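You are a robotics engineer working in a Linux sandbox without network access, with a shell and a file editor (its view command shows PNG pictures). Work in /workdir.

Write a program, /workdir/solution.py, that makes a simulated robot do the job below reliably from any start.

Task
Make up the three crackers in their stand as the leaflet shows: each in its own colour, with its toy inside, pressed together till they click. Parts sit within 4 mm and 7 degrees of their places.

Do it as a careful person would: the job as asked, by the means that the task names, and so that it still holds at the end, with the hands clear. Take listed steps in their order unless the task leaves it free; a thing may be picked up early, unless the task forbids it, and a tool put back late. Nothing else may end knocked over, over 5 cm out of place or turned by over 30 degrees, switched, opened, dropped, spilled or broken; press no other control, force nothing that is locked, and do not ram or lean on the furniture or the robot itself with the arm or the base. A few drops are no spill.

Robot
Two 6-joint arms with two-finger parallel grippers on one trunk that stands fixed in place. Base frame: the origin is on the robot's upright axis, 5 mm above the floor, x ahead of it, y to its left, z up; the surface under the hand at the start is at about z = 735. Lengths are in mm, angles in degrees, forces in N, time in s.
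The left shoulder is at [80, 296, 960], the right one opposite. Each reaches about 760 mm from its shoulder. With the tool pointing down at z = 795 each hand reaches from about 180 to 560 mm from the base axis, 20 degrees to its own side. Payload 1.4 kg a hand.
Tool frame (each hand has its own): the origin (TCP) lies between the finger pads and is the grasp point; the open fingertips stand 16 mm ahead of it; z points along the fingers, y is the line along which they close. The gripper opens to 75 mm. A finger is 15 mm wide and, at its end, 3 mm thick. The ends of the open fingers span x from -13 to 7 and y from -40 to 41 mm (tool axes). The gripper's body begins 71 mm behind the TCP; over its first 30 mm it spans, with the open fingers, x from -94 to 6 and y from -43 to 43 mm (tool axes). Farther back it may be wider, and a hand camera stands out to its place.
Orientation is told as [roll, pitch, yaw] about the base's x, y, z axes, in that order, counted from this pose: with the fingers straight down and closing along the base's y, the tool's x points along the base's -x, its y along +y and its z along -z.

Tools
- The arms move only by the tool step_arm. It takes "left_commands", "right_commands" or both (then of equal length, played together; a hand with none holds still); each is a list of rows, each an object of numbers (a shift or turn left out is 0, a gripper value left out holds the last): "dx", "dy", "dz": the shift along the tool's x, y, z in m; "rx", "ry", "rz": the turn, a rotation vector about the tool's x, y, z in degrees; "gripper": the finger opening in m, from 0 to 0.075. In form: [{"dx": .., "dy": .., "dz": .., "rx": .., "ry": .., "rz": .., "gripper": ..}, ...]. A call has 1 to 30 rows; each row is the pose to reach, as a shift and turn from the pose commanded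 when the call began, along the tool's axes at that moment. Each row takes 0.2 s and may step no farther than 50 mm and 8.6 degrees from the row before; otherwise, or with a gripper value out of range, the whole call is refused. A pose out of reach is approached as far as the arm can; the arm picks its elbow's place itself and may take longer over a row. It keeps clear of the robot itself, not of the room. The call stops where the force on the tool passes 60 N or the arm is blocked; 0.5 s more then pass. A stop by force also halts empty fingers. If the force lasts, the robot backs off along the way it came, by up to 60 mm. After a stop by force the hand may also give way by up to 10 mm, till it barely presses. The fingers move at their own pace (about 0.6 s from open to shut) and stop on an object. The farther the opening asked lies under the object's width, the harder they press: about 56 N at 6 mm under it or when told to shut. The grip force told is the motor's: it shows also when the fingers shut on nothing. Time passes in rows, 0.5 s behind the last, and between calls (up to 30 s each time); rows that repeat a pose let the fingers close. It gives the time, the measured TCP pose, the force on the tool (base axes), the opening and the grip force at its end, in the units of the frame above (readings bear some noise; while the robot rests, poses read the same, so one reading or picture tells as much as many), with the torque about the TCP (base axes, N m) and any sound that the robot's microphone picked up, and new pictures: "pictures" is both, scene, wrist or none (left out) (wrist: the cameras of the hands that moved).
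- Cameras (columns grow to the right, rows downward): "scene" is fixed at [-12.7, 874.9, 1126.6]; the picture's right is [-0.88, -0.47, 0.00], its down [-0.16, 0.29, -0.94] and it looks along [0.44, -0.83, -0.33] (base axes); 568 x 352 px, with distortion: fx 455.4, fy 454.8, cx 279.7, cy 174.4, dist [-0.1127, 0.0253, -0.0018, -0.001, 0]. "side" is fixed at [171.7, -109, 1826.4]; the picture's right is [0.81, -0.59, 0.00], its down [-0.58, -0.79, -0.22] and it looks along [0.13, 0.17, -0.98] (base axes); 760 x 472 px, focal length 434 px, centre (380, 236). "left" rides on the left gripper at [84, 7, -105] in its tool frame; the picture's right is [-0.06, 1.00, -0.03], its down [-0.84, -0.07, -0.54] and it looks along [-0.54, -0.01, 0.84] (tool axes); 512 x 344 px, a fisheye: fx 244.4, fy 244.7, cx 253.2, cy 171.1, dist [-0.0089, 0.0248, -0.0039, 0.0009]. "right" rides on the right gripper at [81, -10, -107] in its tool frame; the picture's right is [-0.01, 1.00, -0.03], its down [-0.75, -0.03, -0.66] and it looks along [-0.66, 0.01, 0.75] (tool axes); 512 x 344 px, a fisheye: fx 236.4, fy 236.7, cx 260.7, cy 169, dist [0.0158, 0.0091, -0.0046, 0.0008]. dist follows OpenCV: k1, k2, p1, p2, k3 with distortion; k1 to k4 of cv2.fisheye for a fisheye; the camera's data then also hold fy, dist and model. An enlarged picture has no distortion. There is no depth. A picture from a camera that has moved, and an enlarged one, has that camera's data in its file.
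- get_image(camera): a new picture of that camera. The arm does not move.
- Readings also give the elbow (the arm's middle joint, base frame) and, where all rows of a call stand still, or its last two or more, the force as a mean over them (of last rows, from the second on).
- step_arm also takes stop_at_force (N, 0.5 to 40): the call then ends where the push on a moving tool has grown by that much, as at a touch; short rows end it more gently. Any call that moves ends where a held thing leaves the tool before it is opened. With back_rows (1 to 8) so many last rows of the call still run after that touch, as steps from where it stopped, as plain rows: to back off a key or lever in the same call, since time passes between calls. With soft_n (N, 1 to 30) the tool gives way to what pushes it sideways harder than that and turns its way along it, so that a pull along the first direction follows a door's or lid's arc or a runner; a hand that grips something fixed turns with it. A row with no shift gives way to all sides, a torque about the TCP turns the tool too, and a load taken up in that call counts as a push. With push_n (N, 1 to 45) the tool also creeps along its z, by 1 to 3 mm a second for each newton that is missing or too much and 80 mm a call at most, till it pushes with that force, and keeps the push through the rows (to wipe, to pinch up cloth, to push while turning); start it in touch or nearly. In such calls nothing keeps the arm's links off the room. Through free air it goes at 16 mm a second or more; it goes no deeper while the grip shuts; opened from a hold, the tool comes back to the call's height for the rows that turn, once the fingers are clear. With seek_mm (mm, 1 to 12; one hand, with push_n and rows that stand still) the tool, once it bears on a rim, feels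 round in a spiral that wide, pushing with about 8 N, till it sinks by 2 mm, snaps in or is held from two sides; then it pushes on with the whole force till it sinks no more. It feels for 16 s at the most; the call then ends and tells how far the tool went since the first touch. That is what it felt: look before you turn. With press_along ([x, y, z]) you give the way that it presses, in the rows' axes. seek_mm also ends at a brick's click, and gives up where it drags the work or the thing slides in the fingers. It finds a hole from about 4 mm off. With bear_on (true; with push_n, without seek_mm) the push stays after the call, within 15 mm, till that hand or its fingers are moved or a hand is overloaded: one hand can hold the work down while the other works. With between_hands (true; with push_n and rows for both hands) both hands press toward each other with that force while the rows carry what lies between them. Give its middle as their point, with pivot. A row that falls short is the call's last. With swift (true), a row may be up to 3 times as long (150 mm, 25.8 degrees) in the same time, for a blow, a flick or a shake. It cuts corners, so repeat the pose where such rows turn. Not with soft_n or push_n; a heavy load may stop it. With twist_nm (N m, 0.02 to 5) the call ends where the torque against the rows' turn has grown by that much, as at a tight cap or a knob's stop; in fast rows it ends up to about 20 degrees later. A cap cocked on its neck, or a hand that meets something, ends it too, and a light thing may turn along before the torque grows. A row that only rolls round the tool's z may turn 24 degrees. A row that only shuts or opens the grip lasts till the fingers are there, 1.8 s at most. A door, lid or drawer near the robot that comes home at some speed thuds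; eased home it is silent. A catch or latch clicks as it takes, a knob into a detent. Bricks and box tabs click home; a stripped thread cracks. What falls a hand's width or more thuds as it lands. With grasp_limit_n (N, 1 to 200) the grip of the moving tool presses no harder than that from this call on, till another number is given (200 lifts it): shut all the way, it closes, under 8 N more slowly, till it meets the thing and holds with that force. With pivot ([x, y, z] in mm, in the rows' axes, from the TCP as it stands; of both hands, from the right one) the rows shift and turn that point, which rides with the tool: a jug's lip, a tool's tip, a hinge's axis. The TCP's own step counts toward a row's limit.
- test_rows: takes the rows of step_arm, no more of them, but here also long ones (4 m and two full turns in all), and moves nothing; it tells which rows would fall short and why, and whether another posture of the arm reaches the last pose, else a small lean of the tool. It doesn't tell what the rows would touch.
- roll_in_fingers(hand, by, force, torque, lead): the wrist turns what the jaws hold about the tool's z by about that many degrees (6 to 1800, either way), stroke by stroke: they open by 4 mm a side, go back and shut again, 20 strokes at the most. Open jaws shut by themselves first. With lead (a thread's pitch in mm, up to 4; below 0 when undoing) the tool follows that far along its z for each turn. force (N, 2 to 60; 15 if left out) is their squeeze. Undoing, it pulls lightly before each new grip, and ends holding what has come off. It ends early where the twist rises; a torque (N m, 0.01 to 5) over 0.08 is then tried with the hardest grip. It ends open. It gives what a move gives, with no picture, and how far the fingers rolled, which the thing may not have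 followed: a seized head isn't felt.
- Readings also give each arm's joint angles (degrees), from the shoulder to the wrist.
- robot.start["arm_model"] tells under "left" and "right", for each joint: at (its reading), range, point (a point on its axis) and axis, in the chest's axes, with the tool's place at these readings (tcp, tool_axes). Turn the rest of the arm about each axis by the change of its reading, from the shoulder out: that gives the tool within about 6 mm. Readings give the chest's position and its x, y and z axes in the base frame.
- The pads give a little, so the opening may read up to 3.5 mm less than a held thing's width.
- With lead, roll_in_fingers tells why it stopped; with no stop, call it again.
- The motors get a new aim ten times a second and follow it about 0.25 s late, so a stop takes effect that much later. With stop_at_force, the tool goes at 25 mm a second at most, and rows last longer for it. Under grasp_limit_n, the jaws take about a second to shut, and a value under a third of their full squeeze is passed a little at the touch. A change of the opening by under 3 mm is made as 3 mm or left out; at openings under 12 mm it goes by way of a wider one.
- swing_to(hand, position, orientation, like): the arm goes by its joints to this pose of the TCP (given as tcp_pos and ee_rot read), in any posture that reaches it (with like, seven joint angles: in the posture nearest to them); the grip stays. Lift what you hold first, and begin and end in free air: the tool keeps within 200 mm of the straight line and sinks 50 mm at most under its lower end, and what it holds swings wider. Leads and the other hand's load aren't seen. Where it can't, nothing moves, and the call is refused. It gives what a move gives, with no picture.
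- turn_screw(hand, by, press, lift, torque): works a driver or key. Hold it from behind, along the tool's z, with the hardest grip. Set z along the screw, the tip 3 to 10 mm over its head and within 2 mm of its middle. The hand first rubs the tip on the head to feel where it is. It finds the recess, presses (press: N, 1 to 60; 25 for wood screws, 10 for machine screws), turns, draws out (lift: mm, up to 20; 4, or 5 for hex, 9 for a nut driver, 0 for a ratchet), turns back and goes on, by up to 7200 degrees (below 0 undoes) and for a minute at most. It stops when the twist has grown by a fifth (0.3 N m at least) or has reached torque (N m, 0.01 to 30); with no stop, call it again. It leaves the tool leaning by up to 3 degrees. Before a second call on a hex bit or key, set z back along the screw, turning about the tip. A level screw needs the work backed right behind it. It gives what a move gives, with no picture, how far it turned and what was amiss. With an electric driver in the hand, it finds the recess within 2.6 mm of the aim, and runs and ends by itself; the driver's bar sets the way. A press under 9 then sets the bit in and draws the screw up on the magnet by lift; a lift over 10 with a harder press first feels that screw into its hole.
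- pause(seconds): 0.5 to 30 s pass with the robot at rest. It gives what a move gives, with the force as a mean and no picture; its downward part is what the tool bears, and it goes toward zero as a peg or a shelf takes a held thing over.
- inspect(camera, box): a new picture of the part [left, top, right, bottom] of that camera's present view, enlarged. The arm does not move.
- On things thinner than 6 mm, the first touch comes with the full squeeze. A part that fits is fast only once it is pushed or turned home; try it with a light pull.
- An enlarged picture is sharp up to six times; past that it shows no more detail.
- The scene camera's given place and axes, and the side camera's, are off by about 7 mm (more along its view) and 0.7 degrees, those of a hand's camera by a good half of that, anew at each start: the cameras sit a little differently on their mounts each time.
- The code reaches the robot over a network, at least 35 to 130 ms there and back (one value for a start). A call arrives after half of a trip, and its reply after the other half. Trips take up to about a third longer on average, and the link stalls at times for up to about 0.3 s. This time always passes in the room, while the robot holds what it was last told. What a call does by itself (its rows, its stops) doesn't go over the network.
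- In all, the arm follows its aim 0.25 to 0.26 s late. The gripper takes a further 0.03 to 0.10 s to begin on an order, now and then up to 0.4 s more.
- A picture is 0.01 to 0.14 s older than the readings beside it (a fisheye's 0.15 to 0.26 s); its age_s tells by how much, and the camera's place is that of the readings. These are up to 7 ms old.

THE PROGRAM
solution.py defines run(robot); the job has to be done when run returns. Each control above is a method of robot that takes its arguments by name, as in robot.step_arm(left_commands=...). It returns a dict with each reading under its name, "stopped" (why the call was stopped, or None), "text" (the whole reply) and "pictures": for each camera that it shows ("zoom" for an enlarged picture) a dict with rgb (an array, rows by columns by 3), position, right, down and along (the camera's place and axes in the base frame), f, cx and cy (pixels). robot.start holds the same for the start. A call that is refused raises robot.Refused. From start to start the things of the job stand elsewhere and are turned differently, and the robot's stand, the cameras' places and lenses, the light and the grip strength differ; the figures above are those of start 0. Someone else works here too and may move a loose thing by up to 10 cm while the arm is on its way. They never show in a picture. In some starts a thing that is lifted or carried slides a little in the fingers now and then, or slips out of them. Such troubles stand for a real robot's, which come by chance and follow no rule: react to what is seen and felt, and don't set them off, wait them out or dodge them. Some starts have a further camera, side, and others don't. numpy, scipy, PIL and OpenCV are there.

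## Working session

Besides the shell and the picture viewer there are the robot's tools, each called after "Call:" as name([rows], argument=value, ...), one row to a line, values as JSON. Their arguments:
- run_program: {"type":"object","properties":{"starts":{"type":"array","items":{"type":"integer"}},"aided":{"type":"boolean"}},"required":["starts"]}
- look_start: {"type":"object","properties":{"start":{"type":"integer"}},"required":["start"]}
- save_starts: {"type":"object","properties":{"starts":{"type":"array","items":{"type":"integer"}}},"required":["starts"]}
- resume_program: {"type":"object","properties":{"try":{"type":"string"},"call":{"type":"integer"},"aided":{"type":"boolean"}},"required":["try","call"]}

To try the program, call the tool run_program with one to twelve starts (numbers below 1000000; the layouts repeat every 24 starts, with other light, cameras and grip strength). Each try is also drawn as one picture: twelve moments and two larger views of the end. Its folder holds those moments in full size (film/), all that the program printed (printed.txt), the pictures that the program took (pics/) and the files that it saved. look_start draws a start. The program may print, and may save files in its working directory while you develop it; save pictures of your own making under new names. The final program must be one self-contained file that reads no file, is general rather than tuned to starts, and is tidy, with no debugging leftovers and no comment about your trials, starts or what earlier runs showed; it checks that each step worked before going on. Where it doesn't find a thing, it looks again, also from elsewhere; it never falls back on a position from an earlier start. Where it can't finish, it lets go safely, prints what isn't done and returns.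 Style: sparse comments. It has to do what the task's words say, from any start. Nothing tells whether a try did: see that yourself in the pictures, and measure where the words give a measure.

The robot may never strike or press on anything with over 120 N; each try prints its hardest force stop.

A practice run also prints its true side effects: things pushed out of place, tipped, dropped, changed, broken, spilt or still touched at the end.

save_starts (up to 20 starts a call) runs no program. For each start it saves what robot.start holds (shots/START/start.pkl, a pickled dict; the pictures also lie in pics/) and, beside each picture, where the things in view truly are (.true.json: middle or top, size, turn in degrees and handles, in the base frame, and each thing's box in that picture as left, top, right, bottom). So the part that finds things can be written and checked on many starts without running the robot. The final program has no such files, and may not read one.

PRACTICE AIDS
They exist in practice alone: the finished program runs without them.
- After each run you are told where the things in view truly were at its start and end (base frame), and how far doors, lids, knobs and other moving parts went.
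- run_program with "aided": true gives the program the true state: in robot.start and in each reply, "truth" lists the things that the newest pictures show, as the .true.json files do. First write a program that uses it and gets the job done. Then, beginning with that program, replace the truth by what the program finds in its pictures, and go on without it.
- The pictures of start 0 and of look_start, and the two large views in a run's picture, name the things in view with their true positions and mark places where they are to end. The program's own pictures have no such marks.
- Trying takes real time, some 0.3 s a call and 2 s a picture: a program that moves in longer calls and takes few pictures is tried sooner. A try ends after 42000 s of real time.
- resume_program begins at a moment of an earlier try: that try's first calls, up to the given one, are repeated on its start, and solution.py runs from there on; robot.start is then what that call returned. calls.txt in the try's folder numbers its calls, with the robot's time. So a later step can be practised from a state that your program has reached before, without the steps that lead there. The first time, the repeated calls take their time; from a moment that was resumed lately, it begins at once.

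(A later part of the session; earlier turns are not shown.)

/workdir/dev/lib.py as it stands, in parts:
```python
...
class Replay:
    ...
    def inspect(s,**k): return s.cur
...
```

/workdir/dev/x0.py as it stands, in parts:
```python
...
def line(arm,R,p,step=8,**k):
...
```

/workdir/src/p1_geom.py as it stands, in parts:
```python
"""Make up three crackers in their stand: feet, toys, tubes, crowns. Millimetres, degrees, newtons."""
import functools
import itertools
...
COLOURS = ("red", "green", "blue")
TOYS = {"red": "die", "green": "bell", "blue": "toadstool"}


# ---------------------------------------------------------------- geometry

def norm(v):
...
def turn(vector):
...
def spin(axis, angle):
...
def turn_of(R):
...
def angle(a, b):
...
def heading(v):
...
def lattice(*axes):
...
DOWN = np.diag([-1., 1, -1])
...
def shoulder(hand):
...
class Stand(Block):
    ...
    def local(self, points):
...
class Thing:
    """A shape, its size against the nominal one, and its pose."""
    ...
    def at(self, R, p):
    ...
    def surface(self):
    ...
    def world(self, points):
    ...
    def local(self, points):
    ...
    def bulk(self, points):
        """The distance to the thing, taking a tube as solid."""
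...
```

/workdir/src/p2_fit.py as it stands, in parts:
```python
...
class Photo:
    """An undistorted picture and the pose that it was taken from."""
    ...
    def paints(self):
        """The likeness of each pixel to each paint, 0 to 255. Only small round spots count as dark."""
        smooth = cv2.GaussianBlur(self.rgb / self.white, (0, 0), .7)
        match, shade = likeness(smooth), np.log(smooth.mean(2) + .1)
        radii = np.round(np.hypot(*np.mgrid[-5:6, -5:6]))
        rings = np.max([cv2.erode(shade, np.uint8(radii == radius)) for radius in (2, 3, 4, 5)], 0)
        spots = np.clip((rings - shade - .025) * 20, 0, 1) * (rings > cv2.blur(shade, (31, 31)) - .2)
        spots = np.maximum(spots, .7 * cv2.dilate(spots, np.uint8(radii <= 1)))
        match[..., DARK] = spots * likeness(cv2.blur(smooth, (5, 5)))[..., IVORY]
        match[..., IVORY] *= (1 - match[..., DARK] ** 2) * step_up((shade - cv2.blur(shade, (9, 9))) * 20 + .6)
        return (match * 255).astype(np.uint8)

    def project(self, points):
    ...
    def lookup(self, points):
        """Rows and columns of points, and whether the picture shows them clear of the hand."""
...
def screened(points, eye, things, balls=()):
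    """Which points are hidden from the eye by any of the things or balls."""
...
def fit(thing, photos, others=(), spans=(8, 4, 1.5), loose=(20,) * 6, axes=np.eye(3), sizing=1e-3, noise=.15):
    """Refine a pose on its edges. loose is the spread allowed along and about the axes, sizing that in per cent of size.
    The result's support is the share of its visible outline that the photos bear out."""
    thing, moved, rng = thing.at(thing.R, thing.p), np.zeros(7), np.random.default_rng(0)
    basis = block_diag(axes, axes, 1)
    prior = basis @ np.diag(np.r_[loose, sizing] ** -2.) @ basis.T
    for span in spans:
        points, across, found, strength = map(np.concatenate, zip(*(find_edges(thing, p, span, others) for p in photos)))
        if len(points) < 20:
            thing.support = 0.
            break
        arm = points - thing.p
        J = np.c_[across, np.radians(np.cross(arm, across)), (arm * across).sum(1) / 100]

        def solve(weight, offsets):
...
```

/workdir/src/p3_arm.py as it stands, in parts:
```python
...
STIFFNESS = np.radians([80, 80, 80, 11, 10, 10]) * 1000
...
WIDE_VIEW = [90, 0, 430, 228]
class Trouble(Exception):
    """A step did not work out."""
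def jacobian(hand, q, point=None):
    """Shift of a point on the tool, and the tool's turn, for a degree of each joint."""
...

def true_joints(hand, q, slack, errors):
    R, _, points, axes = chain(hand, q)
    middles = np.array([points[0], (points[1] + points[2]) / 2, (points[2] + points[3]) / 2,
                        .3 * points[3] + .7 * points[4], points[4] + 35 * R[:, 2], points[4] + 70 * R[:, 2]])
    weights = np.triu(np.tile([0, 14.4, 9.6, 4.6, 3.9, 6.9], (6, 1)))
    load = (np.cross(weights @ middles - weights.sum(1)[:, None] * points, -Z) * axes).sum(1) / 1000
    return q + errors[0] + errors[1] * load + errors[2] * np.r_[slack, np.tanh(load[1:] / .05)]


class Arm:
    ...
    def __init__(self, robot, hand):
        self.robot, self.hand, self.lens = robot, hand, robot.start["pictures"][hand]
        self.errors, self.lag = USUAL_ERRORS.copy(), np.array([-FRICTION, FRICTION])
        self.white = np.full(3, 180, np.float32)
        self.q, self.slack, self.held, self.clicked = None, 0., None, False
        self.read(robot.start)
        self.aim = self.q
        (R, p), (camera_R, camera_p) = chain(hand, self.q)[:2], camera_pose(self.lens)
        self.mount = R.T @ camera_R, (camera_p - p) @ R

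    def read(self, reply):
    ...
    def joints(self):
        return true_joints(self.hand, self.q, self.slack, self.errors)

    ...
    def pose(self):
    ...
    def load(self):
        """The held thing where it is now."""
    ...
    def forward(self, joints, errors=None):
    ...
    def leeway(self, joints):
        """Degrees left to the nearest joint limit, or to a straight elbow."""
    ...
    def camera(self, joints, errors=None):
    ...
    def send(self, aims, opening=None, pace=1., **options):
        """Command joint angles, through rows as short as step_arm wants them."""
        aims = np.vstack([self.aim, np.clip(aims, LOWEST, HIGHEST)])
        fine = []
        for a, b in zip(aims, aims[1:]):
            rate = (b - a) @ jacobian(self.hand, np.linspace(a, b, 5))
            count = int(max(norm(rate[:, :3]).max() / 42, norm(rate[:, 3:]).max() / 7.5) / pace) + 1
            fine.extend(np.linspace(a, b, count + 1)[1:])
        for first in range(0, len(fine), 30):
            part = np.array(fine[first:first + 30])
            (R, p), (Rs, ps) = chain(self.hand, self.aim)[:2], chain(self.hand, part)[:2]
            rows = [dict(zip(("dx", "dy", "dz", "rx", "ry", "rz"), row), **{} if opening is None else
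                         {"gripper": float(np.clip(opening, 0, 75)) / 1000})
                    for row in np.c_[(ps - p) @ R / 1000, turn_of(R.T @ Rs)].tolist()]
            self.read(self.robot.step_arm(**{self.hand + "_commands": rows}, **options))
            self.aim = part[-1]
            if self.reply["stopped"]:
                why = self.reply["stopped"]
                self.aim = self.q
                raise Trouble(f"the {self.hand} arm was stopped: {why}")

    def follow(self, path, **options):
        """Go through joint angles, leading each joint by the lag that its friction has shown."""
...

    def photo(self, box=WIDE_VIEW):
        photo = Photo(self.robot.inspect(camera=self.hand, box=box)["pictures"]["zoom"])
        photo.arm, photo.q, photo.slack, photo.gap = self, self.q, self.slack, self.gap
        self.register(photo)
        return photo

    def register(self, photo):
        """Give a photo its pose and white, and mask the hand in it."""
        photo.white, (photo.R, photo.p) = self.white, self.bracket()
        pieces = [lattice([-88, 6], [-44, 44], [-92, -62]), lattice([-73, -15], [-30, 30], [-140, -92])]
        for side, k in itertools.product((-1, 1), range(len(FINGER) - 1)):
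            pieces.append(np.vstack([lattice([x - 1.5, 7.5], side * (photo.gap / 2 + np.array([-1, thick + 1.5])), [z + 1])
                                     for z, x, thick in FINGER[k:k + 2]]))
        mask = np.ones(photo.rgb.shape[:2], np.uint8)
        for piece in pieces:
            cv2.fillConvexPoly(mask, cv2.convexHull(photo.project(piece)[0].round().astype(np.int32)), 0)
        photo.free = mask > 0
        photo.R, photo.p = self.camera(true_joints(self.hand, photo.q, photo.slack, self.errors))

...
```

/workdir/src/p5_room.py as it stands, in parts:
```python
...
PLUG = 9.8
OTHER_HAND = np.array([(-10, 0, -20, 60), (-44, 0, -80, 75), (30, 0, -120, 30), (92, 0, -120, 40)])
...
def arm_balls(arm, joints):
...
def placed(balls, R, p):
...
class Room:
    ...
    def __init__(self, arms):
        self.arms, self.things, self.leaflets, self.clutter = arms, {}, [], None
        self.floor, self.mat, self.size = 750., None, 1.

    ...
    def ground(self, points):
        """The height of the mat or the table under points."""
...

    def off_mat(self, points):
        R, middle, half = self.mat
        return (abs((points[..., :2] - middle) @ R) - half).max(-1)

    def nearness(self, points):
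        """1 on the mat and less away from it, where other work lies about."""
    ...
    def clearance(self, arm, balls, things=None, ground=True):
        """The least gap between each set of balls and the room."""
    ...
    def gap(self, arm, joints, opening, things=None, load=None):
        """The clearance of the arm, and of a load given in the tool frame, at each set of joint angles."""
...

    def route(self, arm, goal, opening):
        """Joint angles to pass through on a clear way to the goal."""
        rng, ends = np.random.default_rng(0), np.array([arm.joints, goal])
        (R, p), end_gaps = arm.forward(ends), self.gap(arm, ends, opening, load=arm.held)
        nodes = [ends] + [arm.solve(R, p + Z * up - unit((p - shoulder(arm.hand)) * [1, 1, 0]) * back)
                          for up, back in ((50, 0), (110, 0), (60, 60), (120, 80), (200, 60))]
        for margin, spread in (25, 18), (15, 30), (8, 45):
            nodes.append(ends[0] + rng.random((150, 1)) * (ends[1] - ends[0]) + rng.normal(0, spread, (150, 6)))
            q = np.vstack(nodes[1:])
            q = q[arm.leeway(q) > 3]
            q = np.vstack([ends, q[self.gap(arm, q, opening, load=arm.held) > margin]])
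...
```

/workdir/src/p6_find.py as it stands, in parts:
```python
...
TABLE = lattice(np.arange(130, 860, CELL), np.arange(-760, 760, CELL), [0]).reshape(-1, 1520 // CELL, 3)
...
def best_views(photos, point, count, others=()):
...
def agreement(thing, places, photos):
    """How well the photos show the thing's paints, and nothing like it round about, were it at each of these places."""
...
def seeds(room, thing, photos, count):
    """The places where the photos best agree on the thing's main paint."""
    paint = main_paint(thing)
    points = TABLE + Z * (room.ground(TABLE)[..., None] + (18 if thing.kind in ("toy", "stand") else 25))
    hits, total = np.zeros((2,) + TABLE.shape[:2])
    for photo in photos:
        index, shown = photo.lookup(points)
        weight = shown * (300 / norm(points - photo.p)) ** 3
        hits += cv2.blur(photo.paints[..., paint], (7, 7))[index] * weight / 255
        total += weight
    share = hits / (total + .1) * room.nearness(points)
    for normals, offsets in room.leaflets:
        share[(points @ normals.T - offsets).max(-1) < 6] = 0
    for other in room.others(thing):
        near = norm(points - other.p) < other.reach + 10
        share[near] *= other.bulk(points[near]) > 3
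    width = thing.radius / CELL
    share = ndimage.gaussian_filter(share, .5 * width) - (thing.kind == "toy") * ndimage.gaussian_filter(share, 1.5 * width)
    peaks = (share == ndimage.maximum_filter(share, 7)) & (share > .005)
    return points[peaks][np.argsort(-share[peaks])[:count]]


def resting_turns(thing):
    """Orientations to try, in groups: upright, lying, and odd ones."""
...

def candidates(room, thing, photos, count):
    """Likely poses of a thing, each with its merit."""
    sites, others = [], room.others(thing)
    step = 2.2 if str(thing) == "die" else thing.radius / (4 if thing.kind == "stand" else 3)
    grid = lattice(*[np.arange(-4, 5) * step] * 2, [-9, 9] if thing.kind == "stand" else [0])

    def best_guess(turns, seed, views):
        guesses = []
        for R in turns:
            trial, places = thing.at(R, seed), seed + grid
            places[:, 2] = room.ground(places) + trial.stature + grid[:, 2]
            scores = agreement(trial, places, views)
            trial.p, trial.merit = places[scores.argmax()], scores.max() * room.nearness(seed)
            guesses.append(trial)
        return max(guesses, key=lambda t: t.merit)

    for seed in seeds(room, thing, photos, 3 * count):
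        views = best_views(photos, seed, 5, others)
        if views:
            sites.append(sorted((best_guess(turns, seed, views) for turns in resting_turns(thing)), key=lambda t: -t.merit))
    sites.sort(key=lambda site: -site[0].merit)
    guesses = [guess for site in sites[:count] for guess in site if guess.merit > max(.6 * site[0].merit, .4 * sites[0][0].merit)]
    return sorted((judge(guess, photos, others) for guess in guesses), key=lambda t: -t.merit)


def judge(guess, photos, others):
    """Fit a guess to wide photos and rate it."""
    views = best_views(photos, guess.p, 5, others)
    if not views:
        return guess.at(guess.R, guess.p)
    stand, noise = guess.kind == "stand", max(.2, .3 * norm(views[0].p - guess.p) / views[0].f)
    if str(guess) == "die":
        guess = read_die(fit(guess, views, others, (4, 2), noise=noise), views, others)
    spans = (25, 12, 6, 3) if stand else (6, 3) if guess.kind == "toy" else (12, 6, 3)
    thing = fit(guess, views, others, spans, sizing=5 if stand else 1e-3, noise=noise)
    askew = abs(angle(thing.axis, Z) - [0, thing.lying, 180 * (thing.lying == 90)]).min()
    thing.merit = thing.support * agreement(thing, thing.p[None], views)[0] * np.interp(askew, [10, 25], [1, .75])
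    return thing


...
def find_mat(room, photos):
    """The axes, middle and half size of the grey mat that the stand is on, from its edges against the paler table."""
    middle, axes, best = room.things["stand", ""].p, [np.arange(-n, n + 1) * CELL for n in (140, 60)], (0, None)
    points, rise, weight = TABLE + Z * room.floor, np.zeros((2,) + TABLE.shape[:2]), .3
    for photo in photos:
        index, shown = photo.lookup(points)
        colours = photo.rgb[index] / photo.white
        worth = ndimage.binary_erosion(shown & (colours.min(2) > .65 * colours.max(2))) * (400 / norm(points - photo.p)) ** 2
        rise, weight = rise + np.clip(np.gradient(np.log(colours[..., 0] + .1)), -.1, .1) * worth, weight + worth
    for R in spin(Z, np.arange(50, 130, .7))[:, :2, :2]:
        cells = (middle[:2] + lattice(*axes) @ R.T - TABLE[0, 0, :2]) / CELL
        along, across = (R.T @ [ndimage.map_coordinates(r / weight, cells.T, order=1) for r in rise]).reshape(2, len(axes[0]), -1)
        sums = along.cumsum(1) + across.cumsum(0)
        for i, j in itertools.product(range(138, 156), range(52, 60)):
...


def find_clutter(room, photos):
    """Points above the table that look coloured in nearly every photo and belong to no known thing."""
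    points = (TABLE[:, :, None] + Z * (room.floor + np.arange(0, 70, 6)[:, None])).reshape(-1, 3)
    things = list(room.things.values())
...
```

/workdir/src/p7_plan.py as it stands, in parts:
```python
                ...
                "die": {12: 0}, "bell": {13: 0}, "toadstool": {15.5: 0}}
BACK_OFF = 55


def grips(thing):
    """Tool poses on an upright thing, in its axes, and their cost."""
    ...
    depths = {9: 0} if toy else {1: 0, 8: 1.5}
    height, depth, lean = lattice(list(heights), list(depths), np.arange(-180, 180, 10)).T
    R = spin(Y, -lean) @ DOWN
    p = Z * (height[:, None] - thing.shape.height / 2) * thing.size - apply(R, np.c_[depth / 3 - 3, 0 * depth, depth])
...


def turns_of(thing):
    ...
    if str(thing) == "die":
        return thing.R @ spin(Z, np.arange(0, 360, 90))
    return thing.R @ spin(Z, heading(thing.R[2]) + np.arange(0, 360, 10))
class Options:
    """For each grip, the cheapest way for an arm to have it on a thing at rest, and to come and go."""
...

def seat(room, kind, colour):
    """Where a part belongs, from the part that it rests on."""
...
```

View /workdir/view/m.png

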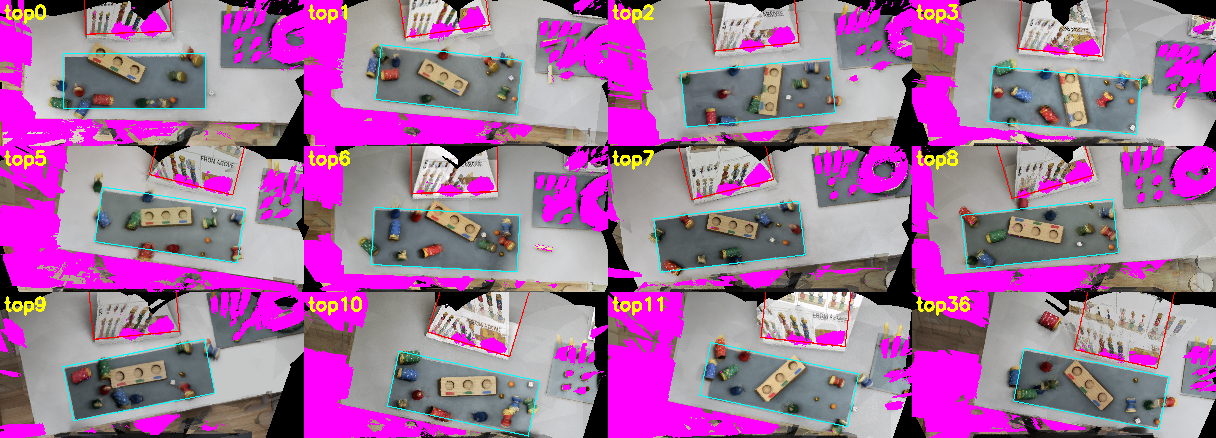

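```bash
cd /workdir && python - <<'E'
s=open('src/p1_geom.py').read()
s=s.replace('''"blue": "toadstool"}
''','''"blue": "toadstool"}
STAND = ("stand", "")
PARTS = list(itertools.product(("foot", "toy", "tube", "crown"), COLOURS))
''')
open('src/p1_geom.py','w').write(s)

s=open('src/p2_fit.py').read()
s=s.replace('''        smooth = cv2.GaussianBlur(self.rgb / self.white, (0, 0), .7)
''','''        scale = min(1, 300 / self.f)
        smooth = cv2.GaussianBlur(cv2.resize(self.rgb / self.white, None, None, scale, scale, cv2.INTER_AREA), (0, 0), .7)
''').replace("        return (match * 255).astype(np.uint8)\n","        return cv2.resize(np.uint8(match * 255), self.free.shape[::-1])\n")
open('src/p2_fit.py','w').write(s)

s=open('src/p3_arm.py').read()
s=s.replace("def true_joints(hand, q, slack, errors):","def true_joints(hand, q, slack, errors, strain=0):")
s=s.replace("load = (np.cross(weights @ middles - weights.sum(1)[:, None] * points, -Z) * axes).sum(1) / 1000","load = ((np.cross(weights @ middles - weights.sum(1)[:, None] * points, -Z) * axes).sum(1) + strain) / 1000")
s=s.replace('''        self.q, self.slack, self.held, self.clicked = None, 0., None, False
''','''        self.q, self.slack, self.strain, self.held, self.clicked, self.still = None, 0., np.zeros(6), None, False, True
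''')
s=s.replace("return true_joints(self.hand, self.q, self.slack, self.errors)","return true_joints(self.hand, self.q, self.slack, self.errors, self.strain)")
s=s.replace('''            self.aim = part[-1]
            if self.reply["stopped"]:
                why = self.reply["stopped"]
                self.aim = self.q
                raise Trouble(f"the {self.hand} arm was stopped: {why}")
''','''            self.aim, self.still, why = part[-1], abs(part[-1] - self.aim).max() < .5, self.reply["stopped"]
            if why or abs(self.aim - self.q + self.strain / STIFFNESS).max() > (25 if self.strain.any() else 9):
                self.take_up()
                raise Trouble(f"the {self.hand} arm was stopped: {why or 'it fell short'}")

    def take_up(self):
        """Make the commanded pose the one that the arm is in."""
        self.aim, self.strain, key = self.q, np.zeros(6), self.hand + "_"
        with contextlib.suppress(self.robot.Refused):
            self.read(self.robot.swing_to(hand=self.hand, position=list(self.reply[key + "tcp_pos"]),
                                          orientation=list(self.reply[key + "ee_rot"]), like=list(self.reply[key + "joint angles"])))
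''')
s=s.replace('''    def photo(self, box=WIDE_VIEW):
        photo = Photo(self.robot.inspect(camera=self.hand, box=box)["pictures"]["zoom"])
        photo.arm, photo.q, photo.slack, photo.gap = self, self.q, self.slack, self.gap
''','''    def line(self, R, p, step=8):
        from_R, from_p = self.pose
        twist = turn_of(R @ from_R.T)
        shares = np.linspace(0, 1, int(max(norm(p - from_p) / step, norm(twist) / 4)) + 2)[1:, None]
        path = self.solve(turn(shares * twist) @ from_R, from_p + shares * (p - from_p))
        if np.isnan(path).any() or self.leeway(path).min() < -2:
            raise Trouble(f"the {self.hand} arm cannot reach there")
        self.follow(path)

    def settle(self, R, p, tolerance, point=np.zeros(3), tries=6):
        """Go straight to a pose, correcting until this point of the tool is near enough. Gives its miss."""
        for _ in range(tries):
            self.line(R, p)
            now_R, now_p = self.pose
            miss = now_p - p + (now_R - R) @ point
            if norm(miss * [1, 1, .5]) < tolerance:
                break
        return miss

    def press(self, R, p, point, force):
        """Push down through the point, keeping the tool's axes and its place in plan."""
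        strain = force * np.degrees(jacobian(self.hand, self.joints, point)[:, 2])
        miss = self.solve(R, np.r_[p[:2], self.pose[1][2]]) - true_joints(self.hand, self.q, self.slack, self.errors, strain)
        more, self.strain = strain - self.strain, strain
        self.send(np.linspace(self.aim, self.aim + np.nan_to_num(miss) * .7 - more / STIFFNESS, 3)[1:])

    def fingers(self, opening, **options):
        self.send([self.aim] * 3, opening, **options)

    def photo(self, box=WIDE_VIEW):
        if not self.still:
            self.send([self.aim])
        photo = Photo(self.robot.inspect(camera=self.hand, box=box)["pictures"]["zoom"])
        photo.arm, photo.q, photo.slack, photo.gap = self, self.q, self.slack, self.gap
''')
s=s.replace("self.camera(true_joints(self.hand, photo.q, photo.slack, self.errors))","self.camera(true_joints(self.hand, photo.q, photo.slack, self.errors, self.strain))")
open('src/p3_arm.py','w').write(s)
s=open('src/p1_geom.py').read().replace("import functools","import contextlib\nimport functools");open('src/p1_geom.py','w').write(s)

s=open('src/p5_room.py').read()
s=s.replace('''    def off_mat(self''','''    def bed(self, points):
        """The height at which a thing would come to rest at each point."""
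        if STAND not in self.things:
            return self.ground(points)
        stand = self.things[STAND]
        return self.ground(points) + stand.height * (abs(stand.local(points)) < stand.shape.half)[..., :2].all(-1)

    def off_mat(self''')
s=s.replace('''    def route(self''','''    def viewpoint(self, arm, things, elevation, eyes=(), balls=np.zeros((0, 4)), keep_off=np.zeros((0, 4))):
        """Joint angles for a clear view of the things, at right angles in plan to the views from the other eyes."""
        points = np.vstack([thing.surface[::4] for thing in things])
        middle, others = points.mean(0), [t for t in self.things.values() if all(t.key != thing.key for thing in things)]
        q = self.dice.uniform([-80, -50, 30, -60, -80, -105], [80, 70, 150, 80, 80, 105], (120000, 6))
        q[:, 0] += heading(middle - shoulder(arm.hand))
        R, p = arm.camera(q)
        aside, cost = angle(R @ [0, -.25, 1], middle - p), norm(middle - p) / 130 + norm(q - arm.joints) / 300
        cost += (aside / 25) ** 2 + ((90 - angle(p - middle, Z) - elevation) / 22) ** 2
        for eye in eyes:
            cost += 2.5 * np.cos(np.radians(heading(p - middle) - heading(eye - middle))) ** 2
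        k = np.flatnonzero((aside < 30) & (abs(angle(R @ [0, 1, .25], middle - p) - 90) < 13) & (arm.leeway(q) > 4))
        k = k[np.argsort(cost[k])[:2500]]
        k = k[self.gap(arm, q[k], arm.gap) > 35]
        own = np.concatenate([placed(OTHER_HAND, *arm.forward(q[k])), arm_balls(arm, q[k])], 1)
        k = k[(norm(own[:, :, None, :3] - keep_off[:, :3]) - own[:, :, None, 3] - keep_off[:, 3] > 30).all((1, 2))][:120]
        if not len(k):
            raise Trouble(f"the {arm.hand} hand has no view of the {things[0]}")
        return q[min(k, key=lambda i: cost[i] + 7 * screened(points, p[i], others, balls).mean())]

    def route(self''')
s=s.replace("self.floor, self.mat, self.size = 750., None, 1.","self.floor, self.mat, self.size, self.dice = 750., None, 1., np.random.default_rng(0)").replace("self.dice","self.rng")
s=s.replace("rng, ends = np.random.default_rng(0), np.array([arm.joints, goal])","rng, ends = self.rng, np.array([arm.joints, goal])")
open('src/p5_room.py','w').write(s)

s=open('src/p6_find.py').read()
s=s.replace('room.things["stand", ""]','room.things[STAND]').replace("room.ground(TABLE)","room.bed(TABLE)").replace("room.ground(places)","room.bed(places)")
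a=s.index('def candidates');b=s.index('def judge')
s=s[:a]+'''def guesses_at(room, thing, seed, views):
    """The best resting pose of each group near the seed, the likeliest first."""
    step = 2.2 if str(thing) == "die" else thing.radius / (4 if thing.kind in ("stand", "toy") else 3)
    grid, guesses = lattice(*[np.arange(-4, 5) * step] * 2, [-9, 9] if thing.kind == "stand" else [0]), []
    for turns in resting_turns(thing):
        trials = [thing.at(R, seed) for R in turns]
        for trial in trials:
            places = seed + grid
            places[:, 2] = room.bed(places) + trial.stature + grid[:, 2]
            scores = agreement(trial, places, views)
            trial.p, trial.merit = places[scores.argmax()], scores.max() * room.nearness(seed)
        guesses.append(ranked(trials)[0])
    return ranked(guesses)


def ranked(things):
    return sorted(things, key=lambda thing: -thing.merit)


def candidates(room, thing, photos, count):
    """Likely poses of a thing, each with its merit."""
    others = room.others(thing)
    sites = [guesses_at(room, thing, seed, views) for seed in seeds(room, thing, photos, 2 * count + 2)
             if (views := best_views(photos, seed, 5, others))]
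    sites.sort(key=lambda site: -site[0].merit)
    return ranked(judge(guess, photos, others) for site in sites[:count] for guess in site
                  if guess.merit > max(.6 * site[0].merit, .4 * sites[0][0].merit))


'''+s[b:]
s=s.replace('''    """Fit a guess to wide photos and rate it."""''','''    """Fit a guess to the photos and rate it."""''')
a=s.index('def find_clutter')
s=s[:a]+'''def find_table(room, photos):
    """The cells of the pale table top."""
    votes = 0
    for photo in photos:
        index, shown = photo.lookup(TABLE + Z * room.floor)
        colours = photo.rgb[index] / photo.white
        votes = votes + shown * ((colours.min(2) > np.maximum(.8 * colours.max(2), .4)) - .7)
    labels = ndimage.label(ndimage.binary_opening((votes > 0) | (room.off_mat(TABLE) < 0), iterations=3))[0]
    cells = np.argwhere(labels == np.bincount(labels[labels > 0]).argmax())[:, ::-1]
    return TABLE[cv2.fillConvexPoly(np.zeros(labels.shape, np.uint8), cv2.convexHull(np.int32(cells)), 1) > 0]


'''+s[a:].replace("points = (TABLE[:, :, None] + Z","points = (find_table(room, photos)[:, None] + Z")
open('src/p6_find.py','w').write(s)

s=open('src/p7_plan.py').read()
s=s.replace('room.things["stand", ""]','room.things[STAND]')
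s=s.replace('''    height, depth, lean = lattice(list(heights), list(depths), np.arange(-180, 180, 10)).T
    R = spin(Y, -lean) @ DOWN''','''    sides = np.arange(0, 360, 90) if str(thing) == "die" else [0]
    height, depth, lean, side = lattice(list(heights), list(depths), np.arange(-180, 180, 10), sides).T
    R = spin(Z, side) @ spin(Y, -lean) @ DOWN''')
s=s.replace("        return thing.R @ spin(Z, np.arange(0, 360, 90))","        return thing.R[None]")
s=s.replace("BACK_OFF = 55\n","""BACK_OFF = 55
HOVER = {"foot": 45, "toy": 40, "tube": 60, "crown": 40}
PUSH = {"foot": 0, "toy": 0, "tube": 25, "crown": 25}
""")
a=s.index('def seat')
s=s[:a]+'''def base_of(room, kind, colour):
    return room.things[STAND if kind == "foot" else ("tube" if kind == "crown" else "foot", colour)]


def seat(room, kind, colour):
    """Where a part belongs, from the part that it rests on."""
    part, base = Thing(kind, colour, room.size), base_of(room, kind, colour)
    if kind == "foot":
        point = [(COLOURS.index(colour) - 1) * Stand.PITCH, Stand.SOCKET_Y, 10 - Stand.SOCKET_DEPTH]
    else:
        point = Z * (base.shape.height / 2 - (0 if kind == "toy" else PLUG))
    return part.at(spin(Z, heading(room.things[STAND].R[:, 0])), base.world(point) + Z * part.height / 2)


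def seat_options(room, arm, goal, grip_R, grip_p, wanted=None):
    return Options(room, arm, goal, grip_R, grip_p, wanted, PUSH[goal.kind], HOVER[goal.kind])


def rests(room, thing, lying, count=8):
    """Poses in which the thing could be set down on free parts of the mat."""
    points = TABLE[::2, ::2].reshape(-1, 3) + Z * (room.floor + 15)
    points = points[room.off_mat(points) < -thing.reach - 12 * lying]
    space = room.clearance(room.arms[0], np.c_[points, np.zeros(len(points))][:, None], [], ground=False)
    space = np.min([space, *(other.bulk(points) - 15 * (other.key == STAND) for other in room.others(thing))], 0)
    poses = []
    for _ in range(count):
        if space.max() > (thing.reach if lying else thing.radius) + 8:
            spot = points[space.argmax()]
            space[norm(points - spot) < 70] = 0
            for yaw in np.arange(0, 360, 60 if lying else 120 if str(thing) == "die" else 360) + room.rng.uniform(0, 60):
                poses.append(thing.at(spin(Z, yaw) @ spin(X, thing.lying * lying), spot))
                poses[-1].p[2] = room.floor + poses[-1].stature
    return poses


class Plan:
    """The cheapest grip and arm that serve both to take a thing and to put it somewhere."""

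    def __init__(self, takes, puts, grip_cost):
        costs = np.array([take.cost + put.cost + grip_cost for take, put in zip(takes, puts)])
        i, k = np.unravel_index(costs.argmin(), costs.shape)
        self.cost, self.arm, self.thing, self.goal, self.final = costs[i, k], takes[i].arm, takes[i].thing, puts[i].thing, True
        self.R, self.p, self.opening = takes[i].R[k], takes[i].p[k], takes[i].opening[k]


def cheapest(plans):
    return min(plans, key=lambda plan: plan.cost)


def plan_for(room, thing, goal, detour):
    """Take the thing straight to its goal or, if detours are allowed and that is better, to a rest for a new grip."""
    grip_R, grip_p, cost = grips(thing)
    cost = cost + room.rng.random(len(cost)) * room.mishaps[thing.key]
    takes = [Options(room, arm, thing, grip_R, grip_p) for arm in room.arms]
    puts = [seat_options(room, arm, goal, grip_R, grip_p) for arm in room.arms]
    best = Plan(takes, puts, cost)
    for lying, bearable in (False, 16), (True, 40):
        if detour and best.cost > bearable:
            for rest in rests(room, thing, lying, 4 if lying else 8):
                between = [Options(room, take.arm, rest, grip_R, grip_p, np.minimum(take.cost, put.cost) < 30)
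                           for take, put in zip(takes, puts)]
                plan = Plan(takes, between, cost)
                plan.cost += min(Plan(between, puts, cost).cost, 60) + 3 + 5 * room.mishaps[thing.key]
                plan.final = False
                best = cheapest([best, plan])
    return best
'''
open('src/p7_plan.py','w').write(s)
s=open('src/p5_room.py').read()
s=s.replace("np.random.default_rng(0)\n\n    def add","np.random.default_rng(0)\n        self.mishaps = dict.fromkeys(PARTS, 0)\n\n    def add")
open('src/p5_room.py','w').write(s)
E
grep -n "mishaps" src/p5_room.py; grep -h -m3 -A12 "stopped\|Stopped" runs/008_start3/printed.txt | cut -c1-400 | head -30; python - <<'E'
import pickle
L=pickle.load(open('/workdir/runs/006_start3/log.pkl','rb'))
for n,k,o in L[1:4]:print(n,list(o.keys()),o['text'][:900])
E
```

```text
67:        self.mishaps = dict.fromkeys(PARTS, 0)
    raise Trouble(f"the {self.hand} arm was stopped: {why}")
<run_path>.Trouble: the left arm was stopped: stopped in row 2 (left hand): the arm was blocked (hand on something outside); the commanded pose is now the measured one
step_arm ['stopped', 'text', 't', 'left_tcp_pos', 'left_ee_rot', 'left_wrist_force', 'left_mean force', 'left_torque', 'left_finger_gap', 'left_gripper_force', 'left_joint angles', 'left_elbow', 'right_tcp_pos', 'right_ee_rot', 'right_wrist_force', 'right_mean force', 'right_torque', 'right_finger_gap', 'right_gripper_force', 'right_joint angles', 'right_elbow', "left joints allow a turn about the tool's z of", "right joints allow a turn about the tool's z of", 'chest position', 'chest axes', 'truth', 'pictures'] t: 3.8
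left_tcp_pos: [425.1, 337.5, 1014.1]
left_ee_rot: [-1.8, 32.8, 103.7]
left_wrist_force: [-0.8, 0.1, 0.1]
left_mean force: [-1.17, -0.32, -0.62]
left_torque: [0.05, -0.05, 0.0]
left_finger_gap: 75.0
left_gripper_force: 0.0
left_joint angles: [-25.8, 22.7, 0.0, 81.1, 81.9, 57.6, 76.7]
left_elbow: [170.2, 353.0, 1204.1]
right_tcp_pos: [425.4, -337.3, 1015.1]
right_ee_rot: [1.9, 32.8, -103.5]
right_wrist_force: [-2.0, 1.2, -0.9]
right_mean force: [-2.32, 1.49, -1.32]
right_torque: [-0.04, -0.02, 0.01]
right_finger_gap: 75.0
right_gripper_force: 0.0
right_joint angles: [-25.8, 22.7, 0.0, 80.9, 82.0, 57.5, 76.7]
right_elbow: [170.1, -353.1, 1204.0]
left joints allow a turn about the tool's z of: [200.0, -40.0]
right joints allow a turn about the tool's z of: [40.0, -80.0]
chest position: [-0.1, 0.1, 959.9]
chest axes: [[1.0, 0.0, 0.0], [0.0, 1.0, 0.0], [0.0, 0.0, 1.0]]
inspect ['stopped', 'text', '1.01 times; it has an f, cx and cy of its own', 'truth', 'pictures'] 1.01 times; it has an f, cx and cy of its own
inspect ['stopped', 'text', '0.96 times; it has an f, cx and cy of its own', 'truth', 'pictures'] 0.96 times; it has an f, cx and cy of its own
```

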